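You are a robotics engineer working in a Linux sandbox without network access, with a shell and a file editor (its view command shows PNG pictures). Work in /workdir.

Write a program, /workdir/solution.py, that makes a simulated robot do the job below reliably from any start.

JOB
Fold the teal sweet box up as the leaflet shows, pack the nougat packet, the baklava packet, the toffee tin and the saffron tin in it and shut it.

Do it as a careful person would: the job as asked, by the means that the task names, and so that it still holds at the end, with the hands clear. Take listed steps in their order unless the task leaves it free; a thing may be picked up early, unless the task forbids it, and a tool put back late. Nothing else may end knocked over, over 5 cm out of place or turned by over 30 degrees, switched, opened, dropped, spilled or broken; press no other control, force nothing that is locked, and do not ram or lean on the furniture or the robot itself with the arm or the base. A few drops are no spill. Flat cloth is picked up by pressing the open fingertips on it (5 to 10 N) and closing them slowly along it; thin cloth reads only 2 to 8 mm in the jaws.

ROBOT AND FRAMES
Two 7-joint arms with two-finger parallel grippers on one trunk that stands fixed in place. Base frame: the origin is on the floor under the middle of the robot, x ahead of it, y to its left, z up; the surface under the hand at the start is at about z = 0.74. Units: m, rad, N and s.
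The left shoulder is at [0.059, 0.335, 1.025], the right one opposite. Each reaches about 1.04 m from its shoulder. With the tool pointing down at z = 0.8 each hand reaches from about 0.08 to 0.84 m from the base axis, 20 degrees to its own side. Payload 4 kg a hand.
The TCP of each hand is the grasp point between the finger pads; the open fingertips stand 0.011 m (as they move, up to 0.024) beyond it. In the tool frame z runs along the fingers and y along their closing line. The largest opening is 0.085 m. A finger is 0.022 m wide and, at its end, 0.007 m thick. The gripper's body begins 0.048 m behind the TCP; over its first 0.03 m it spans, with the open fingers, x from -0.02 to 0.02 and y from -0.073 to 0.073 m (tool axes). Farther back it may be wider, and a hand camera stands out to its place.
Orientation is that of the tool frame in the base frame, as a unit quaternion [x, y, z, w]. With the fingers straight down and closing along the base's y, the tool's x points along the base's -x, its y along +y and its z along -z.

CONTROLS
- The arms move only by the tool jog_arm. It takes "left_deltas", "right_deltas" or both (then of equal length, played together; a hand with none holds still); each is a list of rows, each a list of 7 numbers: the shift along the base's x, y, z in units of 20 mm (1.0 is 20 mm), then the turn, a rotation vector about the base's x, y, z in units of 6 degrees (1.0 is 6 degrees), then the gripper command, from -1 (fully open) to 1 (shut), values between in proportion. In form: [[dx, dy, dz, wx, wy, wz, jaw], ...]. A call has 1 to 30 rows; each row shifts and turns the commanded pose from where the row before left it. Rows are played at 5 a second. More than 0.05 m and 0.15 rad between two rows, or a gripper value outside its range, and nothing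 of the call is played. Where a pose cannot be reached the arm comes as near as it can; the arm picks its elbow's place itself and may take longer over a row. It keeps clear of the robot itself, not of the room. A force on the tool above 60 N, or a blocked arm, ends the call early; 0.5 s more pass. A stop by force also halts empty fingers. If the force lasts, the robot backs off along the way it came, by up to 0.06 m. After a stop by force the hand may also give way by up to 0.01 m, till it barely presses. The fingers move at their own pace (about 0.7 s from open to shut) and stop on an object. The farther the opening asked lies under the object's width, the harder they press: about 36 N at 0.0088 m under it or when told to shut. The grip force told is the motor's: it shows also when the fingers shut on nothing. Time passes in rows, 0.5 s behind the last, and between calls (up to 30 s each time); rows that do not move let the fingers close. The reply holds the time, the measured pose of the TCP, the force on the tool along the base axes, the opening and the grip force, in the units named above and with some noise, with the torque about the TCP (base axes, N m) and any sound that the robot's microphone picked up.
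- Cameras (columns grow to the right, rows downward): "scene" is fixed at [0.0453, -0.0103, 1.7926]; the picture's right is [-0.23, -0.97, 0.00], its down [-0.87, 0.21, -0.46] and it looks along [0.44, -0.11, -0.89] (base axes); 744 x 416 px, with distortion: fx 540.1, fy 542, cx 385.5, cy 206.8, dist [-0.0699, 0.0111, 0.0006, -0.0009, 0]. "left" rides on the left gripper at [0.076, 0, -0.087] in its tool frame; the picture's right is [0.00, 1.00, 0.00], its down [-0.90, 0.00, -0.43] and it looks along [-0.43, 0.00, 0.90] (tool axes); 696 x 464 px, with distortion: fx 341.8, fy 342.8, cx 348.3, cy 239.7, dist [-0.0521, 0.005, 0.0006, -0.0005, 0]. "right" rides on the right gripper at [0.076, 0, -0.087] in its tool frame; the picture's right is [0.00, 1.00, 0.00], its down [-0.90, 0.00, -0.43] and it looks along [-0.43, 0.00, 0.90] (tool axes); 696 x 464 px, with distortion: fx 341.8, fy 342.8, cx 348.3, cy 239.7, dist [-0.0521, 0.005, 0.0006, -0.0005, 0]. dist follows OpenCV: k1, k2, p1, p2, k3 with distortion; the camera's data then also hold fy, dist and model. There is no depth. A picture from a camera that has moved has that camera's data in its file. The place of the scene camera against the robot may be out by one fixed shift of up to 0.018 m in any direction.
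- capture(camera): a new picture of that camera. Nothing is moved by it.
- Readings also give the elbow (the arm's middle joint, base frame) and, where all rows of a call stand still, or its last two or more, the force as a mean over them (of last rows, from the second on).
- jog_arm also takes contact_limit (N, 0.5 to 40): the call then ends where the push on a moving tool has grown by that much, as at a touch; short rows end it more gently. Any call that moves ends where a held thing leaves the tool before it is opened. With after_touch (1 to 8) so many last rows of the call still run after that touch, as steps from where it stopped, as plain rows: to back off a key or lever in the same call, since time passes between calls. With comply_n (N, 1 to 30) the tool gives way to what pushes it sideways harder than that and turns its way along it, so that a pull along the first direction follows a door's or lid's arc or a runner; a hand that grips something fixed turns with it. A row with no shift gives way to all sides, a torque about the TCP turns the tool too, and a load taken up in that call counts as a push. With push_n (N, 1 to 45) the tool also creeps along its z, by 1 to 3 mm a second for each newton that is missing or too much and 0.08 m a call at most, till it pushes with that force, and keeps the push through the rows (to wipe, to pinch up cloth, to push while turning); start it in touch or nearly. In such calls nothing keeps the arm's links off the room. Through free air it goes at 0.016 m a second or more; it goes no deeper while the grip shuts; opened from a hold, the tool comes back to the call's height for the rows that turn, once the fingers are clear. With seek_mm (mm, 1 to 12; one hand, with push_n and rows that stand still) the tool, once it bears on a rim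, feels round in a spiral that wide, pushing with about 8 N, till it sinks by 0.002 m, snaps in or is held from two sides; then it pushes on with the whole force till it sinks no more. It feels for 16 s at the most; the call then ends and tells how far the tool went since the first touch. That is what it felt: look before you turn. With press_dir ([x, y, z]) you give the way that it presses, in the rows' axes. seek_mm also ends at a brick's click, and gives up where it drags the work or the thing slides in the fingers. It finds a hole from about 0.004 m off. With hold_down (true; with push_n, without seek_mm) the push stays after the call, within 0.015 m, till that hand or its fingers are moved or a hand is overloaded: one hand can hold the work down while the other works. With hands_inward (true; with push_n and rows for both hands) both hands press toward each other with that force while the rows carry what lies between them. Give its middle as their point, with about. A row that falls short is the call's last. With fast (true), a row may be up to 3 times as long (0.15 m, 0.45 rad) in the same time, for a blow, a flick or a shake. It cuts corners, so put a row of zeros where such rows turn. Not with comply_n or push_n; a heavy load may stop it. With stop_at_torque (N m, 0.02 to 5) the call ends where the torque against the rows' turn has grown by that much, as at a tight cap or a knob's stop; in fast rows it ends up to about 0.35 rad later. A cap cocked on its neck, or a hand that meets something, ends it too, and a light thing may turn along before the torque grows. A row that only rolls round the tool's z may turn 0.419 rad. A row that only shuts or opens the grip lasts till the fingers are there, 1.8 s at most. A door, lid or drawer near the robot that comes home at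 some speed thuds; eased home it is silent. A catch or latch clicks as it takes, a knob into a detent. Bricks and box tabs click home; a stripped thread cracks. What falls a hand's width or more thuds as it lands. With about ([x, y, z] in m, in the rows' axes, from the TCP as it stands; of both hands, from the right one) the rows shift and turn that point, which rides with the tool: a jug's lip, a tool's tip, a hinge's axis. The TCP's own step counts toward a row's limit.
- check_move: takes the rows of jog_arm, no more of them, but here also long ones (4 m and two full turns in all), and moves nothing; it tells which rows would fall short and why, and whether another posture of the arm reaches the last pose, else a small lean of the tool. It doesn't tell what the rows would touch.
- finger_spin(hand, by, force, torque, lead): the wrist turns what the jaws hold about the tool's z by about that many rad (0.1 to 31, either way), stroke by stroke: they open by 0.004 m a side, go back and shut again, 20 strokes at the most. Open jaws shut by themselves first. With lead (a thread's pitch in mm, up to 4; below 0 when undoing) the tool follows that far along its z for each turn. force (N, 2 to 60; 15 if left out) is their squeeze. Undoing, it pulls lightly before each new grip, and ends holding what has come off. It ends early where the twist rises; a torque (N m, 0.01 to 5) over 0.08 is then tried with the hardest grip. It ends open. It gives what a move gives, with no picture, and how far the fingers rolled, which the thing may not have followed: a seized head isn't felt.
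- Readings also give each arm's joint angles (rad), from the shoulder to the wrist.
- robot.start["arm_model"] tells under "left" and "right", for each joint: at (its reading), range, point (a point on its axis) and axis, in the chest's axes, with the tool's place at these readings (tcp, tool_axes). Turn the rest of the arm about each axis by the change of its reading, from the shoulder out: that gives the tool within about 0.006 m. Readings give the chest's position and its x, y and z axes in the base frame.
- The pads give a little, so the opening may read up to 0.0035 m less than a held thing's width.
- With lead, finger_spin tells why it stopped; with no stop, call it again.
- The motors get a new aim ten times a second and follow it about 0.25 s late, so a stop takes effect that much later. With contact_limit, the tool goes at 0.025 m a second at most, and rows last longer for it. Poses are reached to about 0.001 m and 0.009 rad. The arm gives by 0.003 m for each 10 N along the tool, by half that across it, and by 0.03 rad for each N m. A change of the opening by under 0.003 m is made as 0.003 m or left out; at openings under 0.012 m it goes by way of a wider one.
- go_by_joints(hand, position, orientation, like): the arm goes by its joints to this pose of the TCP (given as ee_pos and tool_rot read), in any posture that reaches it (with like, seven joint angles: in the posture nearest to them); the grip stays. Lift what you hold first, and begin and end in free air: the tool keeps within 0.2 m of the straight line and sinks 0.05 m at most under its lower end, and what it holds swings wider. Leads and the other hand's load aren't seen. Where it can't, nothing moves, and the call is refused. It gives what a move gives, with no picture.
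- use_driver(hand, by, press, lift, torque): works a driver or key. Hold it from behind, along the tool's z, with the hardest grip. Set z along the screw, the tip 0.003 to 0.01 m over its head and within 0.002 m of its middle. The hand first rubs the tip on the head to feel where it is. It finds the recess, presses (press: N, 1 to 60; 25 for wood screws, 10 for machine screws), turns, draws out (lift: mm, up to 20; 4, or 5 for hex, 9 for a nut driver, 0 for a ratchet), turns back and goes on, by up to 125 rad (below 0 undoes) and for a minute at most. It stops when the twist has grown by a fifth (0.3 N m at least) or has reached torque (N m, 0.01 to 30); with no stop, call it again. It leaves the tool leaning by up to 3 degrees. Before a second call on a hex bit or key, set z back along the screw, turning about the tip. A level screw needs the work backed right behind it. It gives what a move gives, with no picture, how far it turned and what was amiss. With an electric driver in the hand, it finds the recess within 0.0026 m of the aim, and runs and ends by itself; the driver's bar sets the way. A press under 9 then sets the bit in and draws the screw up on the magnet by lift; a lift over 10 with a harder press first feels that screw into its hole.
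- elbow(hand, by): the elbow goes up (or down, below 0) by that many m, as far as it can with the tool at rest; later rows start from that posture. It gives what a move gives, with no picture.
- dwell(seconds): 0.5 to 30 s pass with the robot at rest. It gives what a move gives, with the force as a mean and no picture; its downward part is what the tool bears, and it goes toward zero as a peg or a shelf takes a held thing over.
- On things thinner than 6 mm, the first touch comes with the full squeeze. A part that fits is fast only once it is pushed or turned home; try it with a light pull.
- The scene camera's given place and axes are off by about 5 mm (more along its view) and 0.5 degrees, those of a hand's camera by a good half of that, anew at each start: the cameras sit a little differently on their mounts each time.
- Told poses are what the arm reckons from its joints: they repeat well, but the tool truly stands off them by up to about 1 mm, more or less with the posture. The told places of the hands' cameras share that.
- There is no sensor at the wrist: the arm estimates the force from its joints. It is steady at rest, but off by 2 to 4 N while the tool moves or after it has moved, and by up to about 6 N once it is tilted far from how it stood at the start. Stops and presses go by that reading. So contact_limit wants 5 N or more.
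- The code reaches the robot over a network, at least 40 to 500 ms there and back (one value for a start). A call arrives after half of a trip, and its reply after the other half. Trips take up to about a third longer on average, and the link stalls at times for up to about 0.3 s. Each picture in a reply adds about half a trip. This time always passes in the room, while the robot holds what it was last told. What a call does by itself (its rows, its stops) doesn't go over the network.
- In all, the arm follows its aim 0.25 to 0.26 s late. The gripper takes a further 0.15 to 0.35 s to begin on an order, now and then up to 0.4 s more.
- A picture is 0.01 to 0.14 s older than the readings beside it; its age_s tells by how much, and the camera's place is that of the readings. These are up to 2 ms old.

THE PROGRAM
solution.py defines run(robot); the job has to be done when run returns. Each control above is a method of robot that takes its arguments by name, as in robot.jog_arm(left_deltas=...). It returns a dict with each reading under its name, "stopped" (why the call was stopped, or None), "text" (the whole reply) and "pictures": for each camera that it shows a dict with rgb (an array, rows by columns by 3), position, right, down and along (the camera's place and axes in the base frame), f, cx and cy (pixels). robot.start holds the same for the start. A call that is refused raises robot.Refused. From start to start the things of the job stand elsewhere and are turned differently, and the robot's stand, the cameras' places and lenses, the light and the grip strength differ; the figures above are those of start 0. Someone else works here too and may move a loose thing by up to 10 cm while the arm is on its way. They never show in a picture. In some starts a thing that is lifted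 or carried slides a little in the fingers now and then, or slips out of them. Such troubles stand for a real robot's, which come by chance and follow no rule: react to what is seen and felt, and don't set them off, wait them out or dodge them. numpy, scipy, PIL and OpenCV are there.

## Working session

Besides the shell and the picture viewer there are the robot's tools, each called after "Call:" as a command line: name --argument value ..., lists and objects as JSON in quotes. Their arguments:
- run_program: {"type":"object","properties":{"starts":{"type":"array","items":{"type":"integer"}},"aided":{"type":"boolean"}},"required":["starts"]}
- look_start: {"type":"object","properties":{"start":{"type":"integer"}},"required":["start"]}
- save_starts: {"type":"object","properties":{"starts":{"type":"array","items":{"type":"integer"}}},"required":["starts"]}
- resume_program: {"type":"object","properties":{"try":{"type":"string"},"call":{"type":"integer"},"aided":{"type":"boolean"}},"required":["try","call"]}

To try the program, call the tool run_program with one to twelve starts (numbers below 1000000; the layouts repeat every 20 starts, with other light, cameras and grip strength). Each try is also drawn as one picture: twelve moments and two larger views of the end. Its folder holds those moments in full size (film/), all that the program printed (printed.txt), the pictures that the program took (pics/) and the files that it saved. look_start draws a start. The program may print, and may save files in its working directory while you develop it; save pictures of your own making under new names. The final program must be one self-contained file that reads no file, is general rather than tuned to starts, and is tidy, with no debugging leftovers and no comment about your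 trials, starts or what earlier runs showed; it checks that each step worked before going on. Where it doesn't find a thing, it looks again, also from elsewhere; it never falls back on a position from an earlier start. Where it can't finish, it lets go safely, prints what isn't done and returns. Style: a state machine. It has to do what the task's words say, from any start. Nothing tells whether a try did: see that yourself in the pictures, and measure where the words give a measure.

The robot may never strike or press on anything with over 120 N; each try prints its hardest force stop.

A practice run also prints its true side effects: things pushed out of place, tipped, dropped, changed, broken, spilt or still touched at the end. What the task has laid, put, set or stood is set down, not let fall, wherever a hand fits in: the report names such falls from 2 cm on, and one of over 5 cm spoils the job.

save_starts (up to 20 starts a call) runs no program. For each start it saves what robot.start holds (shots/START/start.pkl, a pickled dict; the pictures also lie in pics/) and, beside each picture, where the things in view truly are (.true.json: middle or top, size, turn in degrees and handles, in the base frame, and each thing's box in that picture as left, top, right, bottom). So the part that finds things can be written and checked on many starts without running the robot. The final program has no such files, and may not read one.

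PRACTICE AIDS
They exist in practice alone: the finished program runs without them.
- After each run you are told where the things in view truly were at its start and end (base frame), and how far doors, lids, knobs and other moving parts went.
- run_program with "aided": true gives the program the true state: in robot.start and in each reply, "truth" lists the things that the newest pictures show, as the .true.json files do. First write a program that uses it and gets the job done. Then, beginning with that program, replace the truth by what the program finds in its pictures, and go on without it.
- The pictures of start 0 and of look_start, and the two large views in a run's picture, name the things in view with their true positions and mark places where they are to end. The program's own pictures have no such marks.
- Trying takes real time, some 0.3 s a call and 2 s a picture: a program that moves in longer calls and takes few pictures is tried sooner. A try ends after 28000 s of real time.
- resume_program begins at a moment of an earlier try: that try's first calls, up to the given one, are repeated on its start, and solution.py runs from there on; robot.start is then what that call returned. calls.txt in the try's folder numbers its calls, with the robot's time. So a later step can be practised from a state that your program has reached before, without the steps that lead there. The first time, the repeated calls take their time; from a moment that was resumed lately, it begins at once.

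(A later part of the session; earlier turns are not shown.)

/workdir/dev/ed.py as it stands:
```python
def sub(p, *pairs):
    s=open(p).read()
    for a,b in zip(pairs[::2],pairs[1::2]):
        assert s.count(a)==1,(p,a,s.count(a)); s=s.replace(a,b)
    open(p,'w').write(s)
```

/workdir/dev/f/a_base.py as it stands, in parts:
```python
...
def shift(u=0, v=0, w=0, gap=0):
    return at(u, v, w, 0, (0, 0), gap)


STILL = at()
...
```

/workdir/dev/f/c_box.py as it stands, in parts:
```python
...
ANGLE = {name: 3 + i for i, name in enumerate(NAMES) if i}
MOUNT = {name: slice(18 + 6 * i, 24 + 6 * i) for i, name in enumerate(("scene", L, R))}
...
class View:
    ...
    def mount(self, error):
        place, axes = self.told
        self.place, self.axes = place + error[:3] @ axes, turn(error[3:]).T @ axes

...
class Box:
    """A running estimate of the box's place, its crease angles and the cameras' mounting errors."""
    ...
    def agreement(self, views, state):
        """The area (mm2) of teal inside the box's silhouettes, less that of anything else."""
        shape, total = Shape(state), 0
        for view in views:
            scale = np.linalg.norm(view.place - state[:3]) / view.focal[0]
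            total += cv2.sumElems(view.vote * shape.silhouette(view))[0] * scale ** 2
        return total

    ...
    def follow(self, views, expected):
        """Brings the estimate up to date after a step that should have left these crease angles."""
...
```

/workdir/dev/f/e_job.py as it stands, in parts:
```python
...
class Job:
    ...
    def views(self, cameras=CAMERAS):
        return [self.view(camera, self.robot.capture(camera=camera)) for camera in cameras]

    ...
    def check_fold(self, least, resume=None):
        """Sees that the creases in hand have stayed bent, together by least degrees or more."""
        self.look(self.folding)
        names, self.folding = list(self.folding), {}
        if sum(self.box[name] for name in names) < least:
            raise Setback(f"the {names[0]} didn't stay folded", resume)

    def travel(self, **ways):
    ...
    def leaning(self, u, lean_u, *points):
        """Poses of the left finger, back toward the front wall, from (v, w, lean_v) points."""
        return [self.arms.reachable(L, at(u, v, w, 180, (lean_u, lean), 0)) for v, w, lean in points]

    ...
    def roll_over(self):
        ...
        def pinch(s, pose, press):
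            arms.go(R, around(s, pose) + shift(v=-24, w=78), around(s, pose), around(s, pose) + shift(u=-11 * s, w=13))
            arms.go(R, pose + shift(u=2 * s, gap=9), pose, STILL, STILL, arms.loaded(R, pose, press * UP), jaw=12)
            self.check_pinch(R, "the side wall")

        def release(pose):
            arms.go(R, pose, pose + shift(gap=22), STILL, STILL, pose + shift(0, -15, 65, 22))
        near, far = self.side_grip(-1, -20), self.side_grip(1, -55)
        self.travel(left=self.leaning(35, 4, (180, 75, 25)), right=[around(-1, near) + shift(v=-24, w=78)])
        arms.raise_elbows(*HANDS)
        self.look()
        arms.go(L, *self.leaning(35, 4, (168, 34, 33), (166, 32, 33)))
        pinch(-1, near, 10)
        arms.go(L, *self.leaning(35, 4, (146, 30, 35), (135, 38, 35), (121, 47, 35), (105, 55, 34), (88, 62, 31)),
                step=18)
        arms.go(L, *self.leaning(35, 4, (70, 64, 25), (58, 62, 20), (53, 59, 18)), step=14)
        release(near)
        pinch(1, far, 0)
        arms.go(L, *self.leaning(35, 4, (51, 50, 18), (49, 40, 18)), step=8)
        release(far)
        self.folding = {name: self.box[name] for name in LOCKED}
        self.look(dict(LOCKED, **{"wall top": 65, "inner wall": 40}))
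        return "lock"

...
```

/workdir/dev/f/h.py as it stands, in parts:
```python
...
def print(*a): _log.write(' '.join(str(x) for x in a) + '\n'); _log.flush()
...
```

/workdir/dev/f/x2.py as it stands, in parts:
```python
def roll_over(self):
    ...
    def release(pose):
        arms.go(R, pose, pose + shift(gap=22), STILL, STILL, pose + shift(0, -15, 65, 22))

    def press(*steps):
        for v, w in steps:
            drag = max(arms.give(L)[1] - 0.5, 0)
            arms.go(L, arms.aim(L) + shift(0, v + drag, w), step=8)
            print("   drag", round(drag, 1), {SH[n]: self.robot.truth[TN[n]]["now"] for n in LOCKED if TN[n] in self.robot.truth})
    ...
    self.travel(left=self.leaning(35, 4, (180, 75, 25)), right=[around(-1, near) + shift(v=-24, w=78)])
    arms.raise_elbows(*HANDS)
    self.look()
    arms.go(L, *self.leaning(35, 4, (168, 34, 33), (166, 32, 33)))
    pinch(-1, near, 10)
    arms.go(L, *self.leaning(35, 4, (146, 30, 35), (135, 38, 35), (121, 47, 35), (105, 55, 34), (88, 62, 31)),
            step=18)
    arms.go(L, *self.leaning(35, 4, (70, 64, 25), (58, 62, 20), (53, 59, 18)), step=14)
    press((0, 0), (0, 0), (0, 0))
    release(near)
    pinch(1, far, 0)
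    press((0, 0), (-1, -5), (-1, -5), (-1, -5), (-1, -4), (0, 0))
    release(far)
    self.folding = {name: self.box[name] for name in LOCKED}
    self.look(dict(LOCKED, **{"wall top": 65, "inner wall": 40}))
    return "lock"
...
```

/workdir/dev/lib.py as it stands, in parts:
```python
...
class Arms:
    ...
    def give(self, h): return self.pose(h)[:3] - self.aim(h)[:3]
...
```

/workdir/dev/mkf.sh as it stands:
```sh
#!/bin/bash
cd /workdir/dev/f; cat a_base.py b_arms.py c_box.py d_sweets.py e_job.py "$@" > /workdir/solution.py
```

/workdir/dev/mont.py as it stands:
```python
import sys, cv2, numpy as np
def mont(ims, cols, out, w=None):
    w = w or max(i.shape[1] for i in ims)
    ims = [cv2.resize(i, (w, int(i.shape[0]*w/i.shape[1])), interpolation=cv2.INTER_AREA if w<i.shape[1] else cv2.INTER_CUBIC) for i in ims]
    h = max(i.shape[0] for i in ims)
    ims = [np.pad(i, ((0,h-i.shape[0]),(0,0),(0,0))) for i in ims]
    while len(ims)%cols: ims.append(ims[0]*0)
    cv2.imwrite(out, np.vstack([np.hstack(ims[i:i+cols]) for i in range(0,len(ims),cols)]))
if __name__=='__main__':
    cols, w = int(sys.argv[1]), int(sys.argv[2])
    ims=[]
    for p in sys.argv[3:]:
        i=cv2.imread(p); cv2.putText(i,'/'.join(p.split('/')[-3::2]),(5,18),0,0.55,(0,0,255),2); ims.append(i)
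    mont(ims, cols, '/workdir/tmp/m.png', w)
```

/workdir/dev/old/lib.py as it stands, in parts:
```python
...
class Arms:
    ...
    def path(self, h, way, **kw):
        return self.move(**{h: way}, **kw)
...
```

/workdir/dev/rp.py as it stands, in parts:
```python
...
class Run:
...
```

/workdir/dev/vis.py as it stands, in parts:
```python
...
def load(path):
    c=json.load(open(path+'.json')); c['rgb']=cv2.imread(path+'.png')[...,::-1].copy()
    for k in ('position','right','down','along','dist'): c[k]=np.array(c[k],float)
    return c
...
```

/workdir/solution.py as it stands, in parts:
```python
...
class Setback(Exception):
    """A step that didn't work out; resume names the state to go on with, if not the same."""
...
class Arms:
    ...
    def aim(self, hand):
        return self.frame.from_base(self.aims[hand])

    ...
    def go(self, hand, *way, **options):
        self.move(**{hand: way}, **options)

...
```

```bash
cut -c1-190 /workdir/runs/053*/log.txt
```

```text
spins [np.float64(179.73902052788952), np.float64(-269.3363701684335)]
== roll_over call 0 t118
 1 t121 travel l 36,180,75 d1,0,0 F-1,0,2 r -123,-46,65 d-4,-4,-19 F1,1,0 g57.6/0 fw=32 wt=5 iw=52 ns=57 nfe=88 Fs=47 Ffe=86
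  LOOK 6 ok=True q[273, 312] cpu0.11 at 462,32,744,0 err 0.7,-0.6,0.4,0.0 wt:29/5 iw:32/52
 7 t127 roll_over l 35,166,31 d0,0,-1 F-2,1,1 
 8 t128 pinch r -109,-18,18 d-1,0,0 F1,-2,2 g57.6/0 
 9 t131 pinch r -95,-19,20 d3,3,7 F1,1,12 g3.3/8 ns=89
 10 t133 roll_over l 35,88,62 d0,0,0 F-1,4,3 fw=85 wt=7 iw=56 Fs=49 Ffe=104
 11 t135 roll_over l 37,57,64 d2,4,5 F-2,8,10 fw=92 wt=14 iw=62 nfe=125 Fs=56 Ffe=122
 12 t136 press l 36,57,64 d1,0,5 F1,2,8 iw=64 nfe=117
   drag 3.5 {'fw': 91.6, 'wt': 13.1, 'iw': 63.9, 'ns': 88.4, 'Fs': 56.0, 'nfe': 117.0, 'Ffe': 122.7}
 13 t137 press l 36,57,63 d1,0,4 F1,2,8 
   drag 0 {'fw': 91.5, 'wt': 13.1, 'iw': 64.5, 'ns': 88.4, 'Fs': 56.1, 'nfe': 115.8, 'Ffe': 123.3}
 14 t138 press l 36,57,63 d1,0,4 F1,2,8 nfe=115 Ffe=124
   drag 0 {'fw': 91.5, 'wt': 13.1, 'iw': 65.0, 'ns': 88.5, 'Fs': 56.3, 'nfe': 115.0, 'Ffe': 123.8}
 15 t140 release r -97,-35,83 d0,0,0 F-2,1,1 g22.0/0 iw=66
 16 t143 pinch r 108,-54,18 d0,0,-1 F3,-1,1 g57.6/0 nfe=112 Ffe=126
 17 t145 pinch r 97,-54,20 d0,1,2 F2,-1,6 g3.3/26 wt=10 iw=74 ns=76 nfe=102 Fs=90 Ffe=104
 18 t146 press l 35,56,60 d0,0,1 F0,0,4 Ffe=102
   drag 0 {'fw': 91.0, 'wt': 10.2, 'iw': 74.6, 'ns': 76.7, 'Fs': 89.8, 'nfe': 102.1, 'Ffe': 101.9}
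 19 t147 press l 35,55,58 d0,0,4 F-2,3,10 iw=76 Ffe=109
   drag 0 {'fw': 91.3, 'wt': 10.4, 'iw': 76.5, 'ns': 77.2, 'Fs': 89.7, 'nfe': 102.7, 'Ffe': 108.7}
 20 t148 press l 35,55,56 d0,0,7 F-3,3,14 wt=12 iw=80 ns=79 nfe=104 Ffe=115
   drag 0 {'fw': 91.5, 'wt': 12.2, 'iw': 79.9, 'ns': 79.0, 'Fs': 89.7, 'nfe': 103.7, 'Ffe': 114.6}
 21 t149 press l 35,55,54 d0,1,10 F-6,4,21 wt=14 Ffe=123
   drag 0 {'fw': 91.8, 'wt': 13.7, 'iw': 80.6, 'ns': 79.9, 'Fs': 89.7, 'nfe': 104.4, 'Ffe': 122.7}
 22 t150 press l 35,54,52 d0,1,12 F-7,5,24 iw=82 ns=81 Ffe=143
   drag 0.7 {'fw': 92.2, 'wt': 14.8, 'iw': 82.3, 'ns': 81.2, 'Fs': 89.7, 'nfe': 105.2, 'Ffe': 142.6}
 23 t152 press l 35,54,51 d0,0,11 F-5,4,21 iw=85 Ffe=139
   drag 0.3 {'fw': 92.1, 'wt': 14.8, 'iw': 85.0, 'ns': 82.3, 'Fs': 89.8, 'nfe': 104.8, 'Ffe': 139.2}
 24 t154 release r 96,-70,84 d-1,0,1 F-1,-1,1 g22.0/0 iw=91 ns=84 Ffe=114
  LOOK 27 ok=True q[298, 425] cpu0.15 at 462,32,744,0 err 0.0,0.0,0.4,0.6 fw:90/91 wt:71/15 iw:40/94 ns:86/85 nfe:90/102 Fs:90/89 Ffe:90/108
== lock call 27 t154
 28 t158 lock l 35,53,44 d1,-1,4 F1,0,9 r -54,48,39 d0,1,1 F1,-1,0 iw=103 ns=86 nfe=99 Fs=88 Ffe=102
 29 t160 lock l 54,71,38 d0,0,0 F-1,-1,1 g54.8/0 fw=87 iw=101 ns=84 nfe=92 Fs=85 Ffe=95
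 30 t162 lock l 53,73,22 d-1,0,0 F0,-1,1 g42.0/0 r -54,53,25 d0,-1,10 F-6,-8,20 fw=89 wt=24 iw=113 nfe=90 Ffe=90
 31 t164 lock l 55,78,17 d0,-3,6 F-2,-3,12 g41.1/31 r -40,6,7 d2,4,10 F1,2,16 wt=19 iw=117
 32 t166 lock l 54,82,11 d-1,-4,-2 F2,-7,1 g36.1/26 wt=27 iw=121 ns=86
 33 t168 lock l 53,87,12 d-2,1,-3 F-2,1,-1 g18.0/30 wt=44 iw=123 Fs=87
 34 t170 lock l 56,89,12 d1,1,-1 F1,3,0 g9.2/31 fw=91 wt=57 ns=88
 35 t173 lock r -55,89,59 d-1,1,0 F3,1,4 wt=59 iw=121
 36 t175 lock l 54,87,13 d-1,-1,0 F-2,-5,-1 g13.6/1 r -55,89,53 d4,6,18 F0,-1,29 wt=69 iw=105
 37 t177 lock l 54,89,13 d-1,1,0 F-1,0,-1 g9.2/31 wt=71 iw=109
   NOTE heard: click, click
 38 t179 lock l 54,87,13 d-1,-1,0 F0,-3,-1 g13.2/0 r -55,88,51 d6,7,24 F0,-1,37 wt=89 iw=91 Fs=89
 39 t181 lock l 54,87,13 d-1,-1,0 F0,-3,0 g26.0/0 wt=91
 40 t183 lock l 54,88,85 d-1,0,0 F0,-2,1 g26.0/0 r -55,88,89 d-1,0,0 F0,1,2 fw=89 iw=89
The box is folded, packed and shut.
```

```bash
cd /workdir/dev; python3 - <<'E'
from ed import sub
s=open('f/x2.py').read()
s=s.replace("drag = max(arms.give(L)[1] - 0.5, 0)","drag = max(arms.give(L) @ (0, 1, 0.3) - 1, 0)")
s=s.replace("press((0, 0), (0, 0), (0, 0))","press((0, 0))")
s=s.replace("""    press((0, 0), (-1, -5), (-1, -5), (-1, -5), (-1, -4), (0, 0))
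    release(far)
""","""    press((-1, -5), (-1, -5))
    release(far)
    press((-1, -5), (-1, -4), (0, 0))
""")
open('f/x2.py','w').write(s)
E
./mkf.sh h.py r.py x2.py
```

```text
(no output)
```

Call:
resume_program --try "052_start1003" --call 68 --aided true

```text
start 1003: the program ran to its end; ended at 182 s after 38 calls; force stops 0; side effects: none; picture: runs/054_start1003/film.png
truly, at the start (base frame, m): teal sweet box middle [0.461, 0.033, 0.745], turned 180.0 degrees; nougat packet middle [0.528, 0.401, 0.752], turned 55.0 degrees; teal sweet box inside top [0.461, 0.031, 0.747], turned 180.0 degrees; baklava packet middle [0.358, -0.403, 0.754], turned -55.0 degrees; toffee tin middle [0.428, 0.268, 0.753], turned 12.0 degrees; saffron tin middle [0.56, -0.407, 0.753], turned 102.0 degrees; teal sweet box wall top middle [0.461, 0.176, 0.745], turned to -0.0 degrees (shut 90.0, open 0.0); teal sweet box front wall middle [0.461, 0.149, 0.745], turned to -0.0 degrees (shut 90.0, open 0.0); teal sweet box inner wall middle [0.461, 0.203, 0.745], turned to 0.0 degrees (shut 90.0, open 0.0); teal sweet box left front ear middle [0.582, 0.15, 0.745], turned to -0.0 degrees (shut 90.0, open 0.0); teal sweet box left side middle [0.582, 0.033, 0.745], turned to 0.0 degrees (shut 90.0, open 0.0); teal sweet box lid middle [0.461, -0.193, 0.745], turned to 0.0 degrees (shut 90.0, open 0.0); teal sweet box right front ear middle [0.341, 0.151, 0.745], turned to -0.0 degrees (shut 90.0, open 0.0); teal sweet box back wall middle [0.461, -0.083, 0.745], turned to -0.0 degrees (shut 90.0, open 0.0); teal sweet box right lid wing middle [0.35, -0.196, 0.745], turned to 0.0 degrees (shut 90.0, open 0.0); teal sweet box right back ear middle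 [0.34, -0.082, 0.745], turned to 0.0 degrees (shut 90.0, open 0.0)
truly, at the end (base frame, m): teal sweet box middle [0.462, 0.033, 0.745], turned 180.0 degrees; nougat packet middle [0.528, 0.402, 0.752], turned 55.0 degrees; teal sweet box inside top [0.462, 0.031, 0.747], turned 180.0 degrees; baklava packet middle [0.358, -0.403, 0.754], turned -55.0 degrees; toffee tin middle [0.429, 0.268, 0.753], turned 12.0 degrees; saffron tin middle [0.56, -0.407, 0.753], turned 102.0 degrees; teal sweet box left front ear middle [0.53, 0.121, 0.77], turned to 89.6 degrees (shut 90.0, open 0.0); teal sweet box wall top middle [0.462, 0.121, 0.794], turned to 90.5 degrees (shut 90.0, open 0.0); teal sweet box right front ear middle [0.395, 0.122, 0.77], turned to 89.6 degrees (shut 90.0, open 0.0); teal sweet box inner wall middle [0.462, 0.117, 0.77], turned to 88.6 degrees (shut 90.0, open 0.0); teal sweet box front wall middle [0.462, 0.125, 0.77], turned to 89.4 degrees (shut 90.0, open 0.0); teal sweet box right side middle [0.365, 0.033, 0.77], turned to 89.5 degrees (shut 90.0, open 0.0); teal sweet box left side middle [0.559, 0.032, 0.77], turned to 89.5 degrees (shut 90.0, open 0.0); grey work mat middle [0.461, -0.027, 0.742], turned -90.0 degrees; teal sweet box right back ear middle [0.365, -0.082, 0.769], turned to 0.0 degrees (shut 90.0, open 0.0); teal sweet box left back ear middle [0.558, -0.083, 0.769], turned to 0.0 degrees (shut 90.0, open 0.0)
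truly, parts that move: teal sweet box wall top turns from 90 (shut) to 0 (open) degrees: -0 at the start, -0 to 91.5 on the way, 90.5 at the end; teal sweet box front wall turns from 90 (shut) to 0 (open) degrees: -0 at the start, -0 to 91.7 on the way, 89.4 at the end; teal sweet box inner wall turns from 90 (shut) to 0 (open) degrees: 0 at the start, 0 to 124.7 on the way, 88.6 at the end; teal sweet box left front ear turns from 90 (shut) to 0 (open) degrees: -0 at the start, -0 to 124.3 on the way, 89.6 at the end; teal sweet box left side turns from 90 (shut) to 0 (open) degrees: 0 at the start, 0 to 89.7 on the way, 89.5 at the end; teal sweet box lid turns from 90 (shut) to 0 (open) degrees: 0 at the start, 0 to 0 on the way, 0 at the end; teal sweet box right front ear turns from 90 (shut) to 0 (open) degrees: -0 at the start, -0 to 121.3 on the way, 89.6 at the end; teal sweet box back wall turns from 90 (shut) to 0 (open) degrees: -0 at the start, -0 to 0.1 on the way, 0.1 at the end
```

```bash
cut -c1-190 /workdir/runs/054*/log.txt | tail -n +9
```

```text
 11 t135 roll_over l 37,58,64 d2,5,5 F-3,8,10 fw=92 wt=14 iw=62 nfe=121 Fs=56 Ffe=122
 12 t136 press l 37,58,63 d2,-1,4 F1,0,8 wt=12 iw=65 nfe=111
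   drag 5.4 {'fw': 91.4, 'wt': 12.2, 'iw': 64.9, 'ns': 89.2, 'Fs': 55.8, 'nfe': 111.2, 'Ffe': 122.3}
 13 t138 release r -97,-35,83 d0,0,0 F2,0,2 g22.0/0 nfe=109
 14 t141 pinch r 108,-53,18 d0,0,-1 F1,1,1 g57.2/0 iw=67 Ffe=124
 15 t143 pinch r 96,-54,21 d0,1,3 F2,-1,5 g3.3/25 fw=90 wt=10 iw=75 ns=77 nfe=99 Fs=90 Ffe=90
 16 t144 press l 36,58,59 d1,0,5 F-1,1,10 iw=78
   drag 0 {'fw': 90.6, 'wt': 9.6, 'iw': 77.7, 'ns': 77.3, 'Fs': 89.7, 'nfe': 99.1, 'Ffe': 91.4}
 17 t145 press l 36,57,55 d1,0,6 F-2,2,13 wt=12 iw=82 ns=79 Ffe=108
   drag 0.5 {'fw': 91.3, 'wt': 11.5, 'iw': 81.5, 'ns': 79.1, 'Fs': 89.5, 'nfe': 100.4, 'Ffe': 108.2}
 18 t148 release r 97,-70,84 d0,0,1 F0,1,2 g22.0/0 iw=86 ns=81 Ffe=110
 19 t149 press l 36,56,51 d1,0,7 F-4,3,16 fw=92 nfe=101 Ffe=117
   drag 0.0 {'fw': 91.6, 'wt': 13.1, 'iw': 87.4, 'ns': 81.5, 'Fs': 89.1, 'nfe': 100.7, 'Ffe': 116.7}
 20 t150 press l 36,56,49 d1,0,9 F-4,2,20 iw=91 ns=83
   drag 1.6 {'fw': 91.5, 'wt': 13.3, 'iw': 91.2, 'ns': 82.6, 'Fs': 88.8, 'nfe': 100.0, 'Ffe': 116.3}
 21 t151 press l 36,57,48 d1,-1,8 F-3,1,16 iw=95 nfe=99 Ffe=110
   drag 1.3 {'fw': 91.3, 'wt': 13.3, 'iw': 94.7, 'ns': 83.4, 'Fs': 88.8, 'nfe': 99.0, 'Ffe': 109.8}
  LOOK 24 ok=True q[367, 442] cpu0.11 at 462,32,744,-1 err -0.4,0.3,0.4,0.4 fw:90/91 wt:61/14 iw:33/98 ns:86/84 nfe:90/98 Fs:87/88 Ffe:88/106
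== lock call 24 t151
 25 t155 lock l 35,57,42 d0,-1,2 F0,0,7 r -55,48,38 d-1,1,0 F0,-1,4 fw=89 wt=15 iw=111 nfe=90 Fs=83 Ffe=90
 26 t158 lock l 54,71,38 d0,0,0 F0,-2,0 g54.3/0 wt=13 iw=101
 27 t160 lock l 55,73,22 d0,0,0 F0,-3,1 g41.1/1 r -54,52,28 d0,-2,13 F-4,-12,27 wt=22 iw=111
   STOP stopped in row 1 (left hand): the held thing left the tool; the commanded pose is now the measured one
 29 t163 move l 56,77,18 d1,-3,7 F-3,-5,13 g40.0/28 r -40,5,7 d2,3,10 F-1,2,19 iw=117 ns=85 Fs=85
 29 t163 lock l 56,77,18 d1,-3,7 F-3,-5,13 g40.0/28 r -40,5,7 d2,3,10 F-1,2,19 
 30 t165 lock l 56,84,14 d1,-2,2 F-1,-4,5 g25.3/19 wt=36 iw=125
 31 t168 lock l 56,85,16 d1,-1,2 F3,-3,4 g16.7/31 wt=46 iw=121 ns=87 Fs=87
 32 t170 lock l 55,89,15 d0,1,2 F0,0,5 g9.2/30 fw=91 wt=58
 33 t172 lock r -54,88,59 d0,0,0 F2,-1,2 
 34 t174 lock l 54,87,13 d-1,-1,0 F-2,-3,0 g13.6/1 r -55,88,53 d5,5,18 F1,1,29 wt=69 iw=105
 35 t176 lock l 54,89,13 d-1,1,-1 F-2,1,0 g9.2/31 wt=71 iw=109
   NOTE heard: click, click
 36 t178 lock l 54,88,13 d-1,0,0 F0,-2,0 g13.2/0 r -55,87,51 d7,7,23 F0,-1,36 wt=90 iw=91 ns=89 Fs=89
 37 t180 lock l 54,88,13 d-1,0,0 F0,-1,0 g26.0/0 wt=92 iw=89
 38 t182 lock l 54,88,85 d-1,0,0 F-1,0,0 g26.0/0 r -54,88,89 d0,0,0 F1,1,1 fw=89 wt=90
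The box is folded, packed and shut.
```

```bash
cd /workdir/dev; nproc; cat ed.py; python3 - <<'E'
from ed import sub
s=open('f/e_job.py').read()
old='''            arms.go(R, pose, pose + shift(gap=22), STILL, STILL, pose + shift(0, -15, 65, 22))
'''
new=old+'''
        def press(*depths):
            # The finger gives way outward: a front wall dragged past the upright swings the ears in.
            for depth in depths:
                drag = max(arms.give(L) @ (0, 1, 0.3) - 1, 0)
                arms.go(L, arms.aim(L) + shift(0, drag - depth / 5, -depth))
'''
assert s.count(old)==1; s=s.replace(old,new)
old='''        release(near)
        pinch(1, far, 0)
        arms.go(L, *self.leaning(35, 4, (51, 50, 18), (49, 40, 18)), step=8)
        release(far)
'''
new='''        press(0)
        release(near)
        pinch(1, far, 0)
        press(5, 5)
        release(far)
        press(5, 4)
        for _ in range(8):
            if arms.give(L)[2] > 6:
                press(0)
'''
assert s.count(old)==1; s=s.replace(old,new)
old='''        names, self.folding = list(self.folding), {}
        if sum(self.box[name] for name in names) < least:
            raise Setback(f"the {names[0]} didn't stay folded", resume)
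'''
new='''        names = list(self.folding)
        if sum(self.box[name] for name in names) < least:
            raise Setback(f"the {names[0]} didn't stay folded", resume)
        self.folding = {}
'''
assert s.count(old)==1; s=s.replace(old,new)
open('f/e_job.py','w').write(s)
E
cat > q9.py <<'E'
"""Replays all logged follows with variants of the vote; pickles the errors."""
import os; os.environ['OMP_NUM_THREADS']='1'; os.environ['OPENBLAS_NUM_THREADS']='1'
from rp import *
from multiprocessing import Pool
cv2.setNumThreads(1)
def work(d):
    out=[]
    try: r=Run(d)
    except Exception as ex: return out
    for e in r.ev:
        if e[0]!='follow' or not e[6] or e[7] is None: continue
        _,n,cams,state,cov,firm,exp,tf,tr=e
        try: vs=r.views(n,cams,state)
        except Exception: continue
        res=[]
        for var in (0,1):
            if var:
                for v in vs: v.vote=v.vote*(v.hidden==0)
            for v in vs: v.mount(state[MOUNT[v.name]])
            b=Box(); b.state=state.copy(); b.covariance=cov.copy(); b.firm=firm
            g=state.copy()
            for k,a in exp.items(): g[ANGLE[k]]=a
            ag=[b.agreement(vs,g+f*(state-g)) for f in (0,.25,.5,.75,1)]
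            ok=b.follow(vs,exp); res.append((ok,b.state.copy(),np.array(ag)-ag[0]))
        out.append((d,n,exp,state,tf,tr,res))
    return out
if __name__=='__main__':
    ds=[os.path.basename(d) for d in sorted(glob.glob('/workdir/runs/0[345]*')) if os.path.basename(d)[:3] in ('034','035','036','037','045','052')]
    with Pool(os.cpu_count()) as p: res=sum(p.map(work,ds,1),[])
    pickle.dump(res,open('/workdir/tmp/q9.pkl','wb')); print(len(res))
E
time python3 q9.py
```

```text
2
def sub(p, *pairs):
    s=open(p).read()
    for a,b in zip(pairs[::2],pairs[1::2]):
        assert s.count(a)==1,(p,a,s.count(a)); s=s.replace(a,b)
    open(p,'w').write(s)
728
real	5m30.476s
user	10m26.149s
sys	0m4.526s
```

```bash
cd /workdir/dev; cat > q10.py <<'E'
from rp import *
res=pickle.load(open('/workdir/tmp/q9.pkl','rb'))
from collections import defaultdict
S=defaultdict(list)
for d,n,exp,state,tf,tr,rs in res:
    names=[k for k in exp if k in tr]
    if not names or len(exp)>4: continue
    key='+'.join(exp)
    t=sum(tr[k] for k in names); e=[sum(r[1][ANGLE[k]] for k in names) for r in rs]; g=sum(exp[k] for k in names)
    S[key].append((e[0]-t,e[1]-t))
    if max(abs(x-t) for x in e)>13 or abs(t-g)>22: print(d[:3],d[9:],n,key,'goal',round(g),'true',round(t),'est',np.round(e),*[r[2].round() for r in rs],[r[0] for r in rs])
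for k,v in S.items():
    v=np.array(v); print(k,len(v),'mean',v.mean(0),'sd',v.std(0),'min',v.min(0),'max',v.max(0))
for i in (0,1):
    p=np.array([r[6][i][1][:4]-r[4] for r in res if r[6][i][0]]); print(len(p),np.abs(p).mean(0).round(2),np.abs(p).max(0))
E
python3 q10.py | cut -c1-220
```

```text
035 40 167 back wall+lid goal 15 true 57 est [16. 16.] [     0.  -3493.  -6868. -11323. -17256.] [     0.  -3203.  -6302. -10428. -16008.] [True, True]
035 43 168 back wall+lid goal 15 true -1 est [14. 14.] [     0.   -866.  -4387.  -9049. -15457.] [     0.   -843.  -4271.  -8857. -15149.] [True, True]
035 46 166 back wall+lid goal 15 true -1 est [16. 16.] [     0.  -2517.  -5571.  -9548. -15021.] [     0.  -2511.  -5501.  -9403. -14797.] [True, True]
035 46 172 back wall+lid goal 30 true 0 est [30. 30.] [     0. -20991. -42927. -64031. -81335.] [     0. -15785. -37722. -58825. -76129.] [True, True]
035 49 39 far front ear goal 88 true 85 est [67. 67.] [    0.   124.  -211.  -681. -1733.] [    0.   162.  -137.  -569. -1463.] [True, True]
035 49 176 back wall+lid goal 15 true -1 est [14. 14.] [     0.   -614.  -3971.  -7878. -13421.] [     0.   -670.  -3781.  -7398. -12659.] [True, True]
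035 49 182 back wall+lid goal 30 true 0 est [30. 30.] [     0. -22124. -45301. -68441. -86357.] [     0. -17114. -40291. -63431. -81347.] [True, True]
035 49 297 lid+back wall+flap goal 269 true 115 est [161. 161.] [     0.   1340.  12601.   -281. -94618.] [     0.  -2530.   4904.  -9484. -95966.] [True, True]
035 49 301 lid+back wall+flap goal 269 true 115 est [161. 161.] [    0.  -165.  4113. 11643. 23304.] [    0. -2711. -1298.  2944. 12294.] [True, True]
035 49 311 lid+back wall+flap goal 269 true 142 est [181. 181.] [    0.  7415. 22337. 24088.  -794.] [    0.  7400. 21668. 22267. -1458.] [True, True]
035 49 321 lid+back wall+flap goal 269 true 142 est [180. 180.] [    0.  6367. 21185. 31483.  3898.] [    0.  6139. 20355. 29422.  1280.] [True, True]
035 49 331 lid+back wall+flap goal 269 true 142 est [175. 176.] [    0.  6673. 21027. 32920.  2784.] [    0.  6540. 20212. 30704.     2.] [True, True]
035 49 341 lid+back wall+flap goal 269 true 141 est [177. 177.] [    0.  5649. 20407. 30008.  1119.] [    0.  5333. 19367. 27653. -2454.] [True, True]
035 53 166 back wall+lid goal 15 true -1 est [15. 15.] [     0.  -6313. -10550. -15942. -21696.] [     0.  -6185. -10142. -15255. -20685.] [True, True]
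036 41 166 back wall+lid goal 15 true -1 est [15. 15.] [     0.  -2261.  -5590.  -9755. -15496.] [     0.  -2241.  -5529.  -9619. -15276.] [True, True]
036 41 172 back wall+lid goal 30 true 0 est [30. 30.] [     0. -19963. -41274. -62769. -79422.] [     0. -17197. -38507. -60002. -76655.] [True, True]
036 42 175 back wall+lid goal 15 true -1 est [14. 14.] [     0.  -3933. -10126. -15981. -22046.] [     0.  -3906.  -9903. -15488. -21255.] [True, True]
036 42 181 back wall+lid goal 30 true 0 est [29. 29.] [     0. -17353. -33969. -53881. -69123.] [     0. -15893. -32509. -52421. -67664.] [True, True]
036 47 166 back wall+lid goal 15 true -1 est [15. 15.] [     0.  -2094.  -5104.  -8838. -14183.] [     0.  -1985.  -4740.  -8207. -13230.] [True, True]
036 47 172 back wall+lid goal 30 true 16 est [30. 30.] [     0. -21399. -40770. -61967. -77523.] [     0. -17792. -37163. -58361. -73916.] [True, True]
036 48 168 back wall+lid goal 15 true -1 est [14. 14.] [     0.   -429.  -4292.  -9855. -16672.] [     0.   -377.  -3812.  -8956. -15359.] [True, True]
036 48 174 back wall+lid goal 30 true 0 est [30. 30.] [     0. -19568. -41535. -62875. -79514.] [     0. -18226. -40193. -61532. -78172.] [True, True]
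036 51 166 back wall+lid goal 15 true -1 est [15. 15.] [     0.  -4503.  -8271. -12292. -17929.] [     0.  -4376.  -7991. -11847. -17305.] [True, True]
036 52 166 back wall+lid goal 15 true -1 est [14. 14.] [     0.  -1208.  -4268.  -9157. -15431.] [     0.  -1204.  -4216.  -8999. -15119.] [True, True]
036 52 172 back wall+lid goal 30 true 0 est [31. 31.] [     0. -23522. -47263. -70472. -86995.] [     0. -18959. -42700. -65909. -82432.] [True, True]
036 58 19 near side goal 60 true 0 est [1. 1.] [    0.  4798.  8690. 11951. 15887.] [    0.  4663.  8541. 11802. 15738.] [True, True]
036 58 48 far front ear goal 88 true 86 est [66. 85.] [    0.    67.    30.  -875. -3023.] [    0.    35.    79.  -551. -2376.] [True, True]
036 59 168 back wall+lid goal 15 true -1 est [16. 16.] [     0.  -2314.  -5380.  -9239. -14923.] [     0.  -2238.  -5188.  -8904. -14406.] [True, True]
037 60 168 back wall+lid goal 15 true -1 est [14. 14.] [     0.  -3999. -10187. -15784. -21944.] [     0.  -3903.  -9903. -15274. -21247.] [True, True]
037 63 168 back wall+lid goal 15 true -1 est [16. 16.] [     0.  -2736.  -6253. -10599. -16460.] [     0.  -2548.  -5850.  -9951. -15509.] [True, True]
037 65 39 far front ear goal 88 true 89 est [68. 68.] [    0.   193.   -67.  -475. -1742.] [    0.   107.   -26.  -172. -1182.] [True, True]
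037 65 45 near front ear goal 88 true 88 est [66. 88.] [  0.  65. 124. 134.  65.] [  0.   8.   8.  -2. -50.] [True, True]
037 65 166 back wall+lid goal 15 true 54 est [16. 16.] [     0.  -4255. -10772. -17214. -25948.] [     0.  -4260. -10780. -17224. -25945.] [True, True]
037 66 167 back wall+lid goal 15 true -1 est [14. 14.] [     0.    705.  -3777.  -9599. -16869.] [     0.    781.  -3449.  -8984. -15920.] [True, True]
037 66 173 back wall+lid goal 30 true 0 est [30. 30.] [     0. -16075. -35239. -56143. -72344.] [     0. -14846. -34010. -54915. -71116.] [True, True]
037 69 168 back wall+lid goal 15 true -1 est [15. 15.] [     0.  -7143. -11998. -17417. -23429.] [     0.  -7143. -11968. -17310. -23185.] [True, True]
037 70 166 back wall+lid goal 15 true -1 est [15. 15.] [     0.  -2672.  -5568.  -9593. -15091.] [     0.  -2663.  -5470.  -9343. -14615.] [True, True]
037 70 172 back wall+lid goal 30 true 0 est [30. 30.] [     0. -21717. -41815. -63308. -79803.] [     0. -17777. -37875. -59368. -75863.] [True, True]
037 73 166 back wall+lid goal 15 true -1 est [16. 16.] [     0.  -3425.  -6789. -10445. -15536.] [     0.  -3341.  -6579. -10094. -15123.] [True, True]
037 74 172 back wall+lid goal 15 true -1 est [15. 15.] [     0.  -5311.  -9286. -14071. -19812.] [     0.  -5285.  -9110. -13707. -19207.] [True, True]
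037 74 178 back wall+lid goal 30 true 15 est [30. 30.] [     0. -18814. -36907. -57589. -73450.] [     0. -15504. -33597. -54278. -70139.] [True, True]
037 75 218 back wall+lid goal 15 true -1 est [14. 14.] [     0.   -483.  -4204.  -8916. -15242.] [     0.   -372.  -3715.  -8002. -13906.] [True, True]
037 76 168 back wall+lid goal 15 true -1 est [16. 16.] [     0.  -2182.  -6006. -10810. -17116.] [     0.  -2090.  -5667. -10201. -16279.] [True, True]
037 76 174 back wall+lid goal 30 true 16 est [31. 31.] [     0. -19919. -39127. -58749. -72244.] [     0. -16927. -36134. -55757. -69252.] [True, True]
037 77 166 back wall+lid goal 15 true -1 est [14. 14.] [     0.   -535.  -3894.  -8386. -14731.] [     0.   -476.  -3673.  -7995. -14119.] [True, True]
037 77 172 back wall+lid goal 30 true 15 est [30. 30.] [     0. -19704. -40076. -61891. -78404.] [     0. -16895. -37267. -59082. -75595.] [True, True]
045 81 166 back wall+lid goal 15 true -1 est [16. 16.] [     0.  -2689.  -5969.  -9733. -15019.] [     0.  -2542.  -5686.  -9283. -14404.] [True, True]
045 81 172 back wall+lid goal 30 true 0 est [31. 31.] [     0. -20913. -39402. -59257. -72546.] [     0. -16612. -35101. -54956. -68245.] [True, True]
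045 81 277 back wall+lid+flap goal 62 true 263 est [256. 256.] [     0. 112720. 135337. 141267. 149860.] [     0. 112720. 135337. 141267. 148853.] [True, True]
045 81 290 back wall+lid+flap goal 62 true 267 est [263. 263.] [     0. 115280. 138590. 143009. 149593.] [     0. 115280. 138590. 143009. 149593.] [True, True]
045 81 303 back wall+lid+flap goal 62 true 267 est [263. 263.] [     0. 114919. 140243. 142298. 149901.] [     0. 114919. 140243. 142298. 149901.] [True, True]
045 81 316 back wall+lid+flap goal 62 true 267 est [263. 263.] [     0. 114823. 140292. 142117. 149822.] [     0. 114823. 140292. 142117. 149822.] [True, True]
045 81 329 back wall+lid+flap goal 62 true 267 est [263. 263.] [     0. 114241. 139592. 141359. 149144.] [     0. 114241. 139592. 141359. 149136.] [True, True]
045 84 263 lid+back wall+flap goal 265 true 183 est [214. 214.] [      0.   11570.  -32862.  -69340. -128051.] [      0.    8787.  -35050.  -70991. -127963.] [True, True]
045 84 267 lid+back wall+flap goal 265 true 140 est [174. 174.] [   0. 1997. 2403. 4769. 8849.] [   0.   42.  153. 2159. 5693.] [True, True]
045 84 276 back wall+lid+flap goal 62 true 106 est [58. 58.] [      0.  -95321.  -97963. -108159. -119253.] [      0.  -95423.  -87978.  -97660. -108754.] [True, True]
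045 84 338 back wall+lid goal 30 true 7 est [17. 17.] [    0. 18494. 40405. 51564. 71092.] [    0. 18494. 40405. 51564. 71092.] [True, True]
045 84 360 back wall+lid goal 30 true 5 est [16. 16.] [    0. 17764. 41111. 53289. 73337.] [    0. 17654. 41002. 53180. 73228.] [True, True]
045 84 382 back wall+lid goal 30 true 2 est [14. 14.] [    0. 20800. 46953. 61856. 75437.] [    0. 20800. 46953. 61856. 75437.] [True, True]
045 85 166 back wall+lid goal 15 true 55 est [16. 16.] [     0.  -1317.  -4008.  -8040. -13649.] [     0.  -1293.  -3813.  -7243. -12367.] [True, True]
045 85 280 lid+back wall+flap goal 265 true 143 est [158. 158.] [     0.   3169.  62027.  36584. -66084.] [     0.   1354.  47206.  21481. -69978.] [True, True]
045 85 284 lid+back wall+flap goal 265 true 139 est [148. 148.] [    0.  2696.  7983. 44826. 80096.] [    0.  -194.  4039. 38241. 68271.] [True, True]
045 85 293 back wall+lid+flap goal 62 true 104 est [55. 55.] [      0. -104925. -106736. -119205. -126625.] [      0. -102255.  -94213. -106243. -113663.] [True, True]
045 85 311 back wall+lid goal 30 true 6 est [15. 15.] [    0. 17391. 43338. 62727. 75905.] [    0. 17319. 43266. 62654. 75833.] [True, True]
045 85 333 back wall+lid goal 30 true 0 est [11. 11.] [    0. 22062. 54137. 81426. 82959.] [    0. 21910. 53984. 81180. 82713.] [True, True]
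045 85 381 back wall+lid goal 15 true -8 est [5. 5.] [   0. 1676. 3075. 4276. 5347.] [   0. 1295. 2399. 3568. 4639.] [True, True]
045 85 397 back wall+lid goal 15 true -8 est [5. 5.] [   0. 2034. 3414. 4639. 5580.] [   0. 1617. 2802. 4028. 4976.] [True, True]
045 85 413 back wall+lid goal 15 true -8 est [6. 6.] [   0. 1652. 2906. 3940. 4944.] [   0. 1249. 2328. 3362. 4367.] [True, True]
045 87 166 back wall+lid goal 15 true -1 est [16. 16.] [     0.  -7656. -11795. -17249. -23096.] [     0.  -7400. -11258. -16404. -21904.] [True, True]
045 87 263 lid+back wall+flap goal 265 true 183 est [210. 210.] [      0.   13570.  -31252.  -63445. -133618.] [      0.    9739.  -34405.  -67852. -133438.] [True, True]
045 87 267 lid+back wall+flap goal 265 true 136 est [169. 169.] [   0. 2445. 2917. 4899. 9372.] [   0.  -60. -305. 1078. 4732.] [True, True]
045 87 276 back wall+lid+flap goal 62 true 101 est [58. 58.] [      0.  -97784.  -99897. -110387. -121350.] [      0.  -97091.  -87216.  -96915. -107878.] [True, True]
045 89 172 back wall+lid goal 15 true -1 est [14. 14.] [     0.  -3275.  -6340. -10368. -15909.] [     0.  -3275.  -6062.  -9703. -14855.] [True, True]
045 89 269 lid+back wall+flap goal 265 true 184 est [214. 214.] [      0.    9481.  -32332.  -68250. -138524.] [      0.    6041.  -35241.  -70584. -138446.] [True, True]
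045 89 273 lid+back wall+flap goal 265 true 139 est [186. 186.] [   0. 1670. 2124. 4301. 8058.] [   0. -739. -865.  766. 3688.] [True, True]
045 89 282 back wall+lid+flap goal 62 true 105 est [57. 57.] [      0.  -96526.  -99555. -111109. -121685.] [      0.  -95655.  -87802.  -98391. -108967.] [True, True]
045 93 45 near front ear goal 88 true 89 est [66. 88.] [   0.   64.   95.  107. -250.] [   0.    7.   -7.  -28. -377.] [True, True]
045 93 175 back wall+lid goal 15 true -1 est [14. 14.] [     0.    501.  -2931.  -6881. -12352.] [     0.    515.  -2805.  -6614. -11841.] [True, True]
045 93 181 back wall+lid goal 30 true 0 est [30. 30.] [     0. -21843. -43922. -66309. -82640.] [     0. -16709. -38789. -61176. -77506.] [True, True]
045 93 272 lid+back wall+flap goal 265 true 182 est [216. 216.] [      0.   11872.  -30753.  -73069. -140789.] [      0.    6715.  -34569.  -76433. -140526.] [True, True]
045 93 276 lid+back wall+flap goal 265 true 138 est [186. 186.] [    0.  3228.  5766.  8509. 11586.] [   0.  484. 1176. 3025. 4910.] [True, True]
045 93 285 back wall+lid+flap goal 62 true 104 est [59. 59.] [      0.  -99198. -105229. -115304. -124254.] [      0.  -98175.  -90076.  -99677. -108628.] [True, True]
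052 100 168 back wall+lid goal 15 true -1 est [16. 16.] [     0.  -3019.  -6292. -10170. -15515.] [     0.  -2838.  -5912.  -9703. -14968.] [True, True]
052 100 174 back wall+lid goal 30 true 17 est [30. 30.] [     0. -17487. -37129. -58040. -75056.] [     0. -15350. -34992. -55903. -72919.] [True, True]
052 1001 166 back wall+lid goal 15 true -1 est [14. 14.] [     0.  -1206.  -3908.  -6819. -10987.] [     0.  -1077.  -3589.  -6303. -10266.] [True, True]
052 1001 172 back wall+lid goal 30 true 0 est [29. 29.] [     0. -20163. -42996. -65849. -83661.] [     0. -16265. -39097. -61951. -79763.] [True, True]
052 1013 110 near back ear goal 90 true 90 est [24. 90.] [  0. -44.  36. 335. 363.] [   0.  -16.   -2.  -25. -258.] [True, True]
052 1013 124 near back ear goal 90 true 94 est [23. 90.] [  0.  -5. -19. 103. 358.] [ 0.  0. -4. -3. -9.] [True, True]
052 1013 138 near back ear goal 90 true 97 est [24. 90.] [  0.  -2. -14. 174. 514.] [0. 0. 1. 1. 2.] [True, True]
052 1013 152 near back ear goal 90 true 99 est [24. 90.] [  0.  -2. -16.  85. 341.] [ 0.  1. -1. -1.  1.] [True, True]
052 1013 166 near back ear goal 90 true 100 est [24. 90.] [  0. -11.  -3. 209. 494.] [ 0.  0.  3.  3. -9.] [True, True]
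052 1015 167 back wall+lid goal 15 true -1 est [15. 15.] [     0.  -2770.  -6187. -10320. -16068.] [     0.  -2595.  -5794.  -9727. -15243.] [True, True]
052 1026 167 back wall+lid goal 15 true -1 est [16. 16.] [     0.  -5303.  -9299. -14725. -20818.] [     0.  -5070.  -8814. -13994. -19813.] [True, True]
052 1026 173 back wall+lid goal 30 true 0 est [31. 30.] [     0. -20283. -38191. -57947. -73721.] [     0. -14225. -32132. -51889. -67663.] [True, True]
052 1038 167 back wall+lid goal 15 true -1 est [17. 17.] [     0.  -7767. -12444. -18121. -23872.] [     0.  -7735. -12330. -17880. -23373.] [True, True]
052 104 166 back wall+lid goal 15 true -1 est [14. 14.] [     0.   -862.  -4514.  -8875. -14676.] [     0.   -866.  -4338.  -8537. -14163.] [True, True]
052 105 167 back wall+lid goal 15 true -1 est [16. 16.] [     0.  -1474.  -4259.  -7849. -13134.] [     0.  -1435.  -4078.  -7540. -12696.] [True, True]
052 1050 169 back wall+lid goal 15 true -1 est [14. 14.] [     0.    742.  -3397.  -9189. -16082.] [     0.    787.  -3140.  -8689. -15364.] [True, True]
052 107 45 near front ear goal 88 true 88 est [67. 86.] [   0.   86.  106.   -2. -513.] [   0.    7.  -42. -181. -683.] [True, True]
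052 107 166 back wall+lid goal 15 true -1 est [15. 15.] [     0.  -1918.  -5323. -10020. -15965.] [     0.  -1918.  -4870.  -9054. -14477.] [True, True]
052 107 172 back wall+lid goal 30 true 0 est [30. 30.] [     0. -19212. -40054. -62387. -79474.] [     0. -17689. -38531. -60864. -77951.] [True, True]
052 109 168 back wall+lid goal 15 true -1 est [15. 15.] [     0.  -3337.  -6852. -11315. -17043.] [     0.  -3179.  -6386. -10623. -16091.] [True, True]
near side 45 mean [0.1 0.1] sd [0.3 0.3] min [-0.7 -0.7] max [0.6 0.6]
far side 44 mean [1.3 1.5] sd [2.9 3. ] min [-1.6 -1.6] max [8.1 8.1]
far front ear 46 mean [-1.9 -1.4] sd [4.9 4.1] min [-21.7 -21.7] max [1.9 1.9]
near front ear 44 mean [-2.4 -1. ] sd [5.4 1.3] min [-22.5  -4.6] max [1.3 1.3]
inner wall+wall top 44 mean [3. 3.] sd [2. 2.] min [-1.7 -1.7] max [9.6 9.6]
front wall 44 mean [0.6 0.7] sd [4. 4.] min [-8.9 -8.9] max [7.6 7.7]
near back ear 46 mean [-7.5 -0.3] sd [22.6  2.4] min [-76.3 -10.2] max [1.1 1.1]
far back ear 41 mean [0.7 0.7] sd [0.8 0.8] min [-1.3 -1.3] max [3.1 3.1]
near wing 41 mean [0.5 0.5] sd [0.4 0.4] min [-0.7 -0.7] max [1.5 1.5]
far wing 41 mean [1.6 1.6] sd [1.4 1.4] min [-1.3 -1.3] max [8.7 8.7]
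flap 41 mean [-0.5 -0.5] sd [1.3 1.3] min [-4.1 -4.1] max [2.5 2.5]
back wall+lid 107 mean [10.8 10.8] sd [12.7 12.7] min [-41.1 -41.1] max [31.8 31.8]
lid+back wall+flap 80 mean [7.4 7.4] sd [14.2 14.2] min [-1.1 -1.6] max [47.8 47.8]
back wall+lid+flap 10 mean [-25.6 -25.6] sd [21.2 21.2] min [-49.4 -49.4] max [-3.7 -3.7]
728 [0.8 1.  0.5 0.2] [5.7 6.5 1.3 1.4]
728 [0.8 1.  0.5 0.2] [5.7 6.5 1.3 1.4]
```

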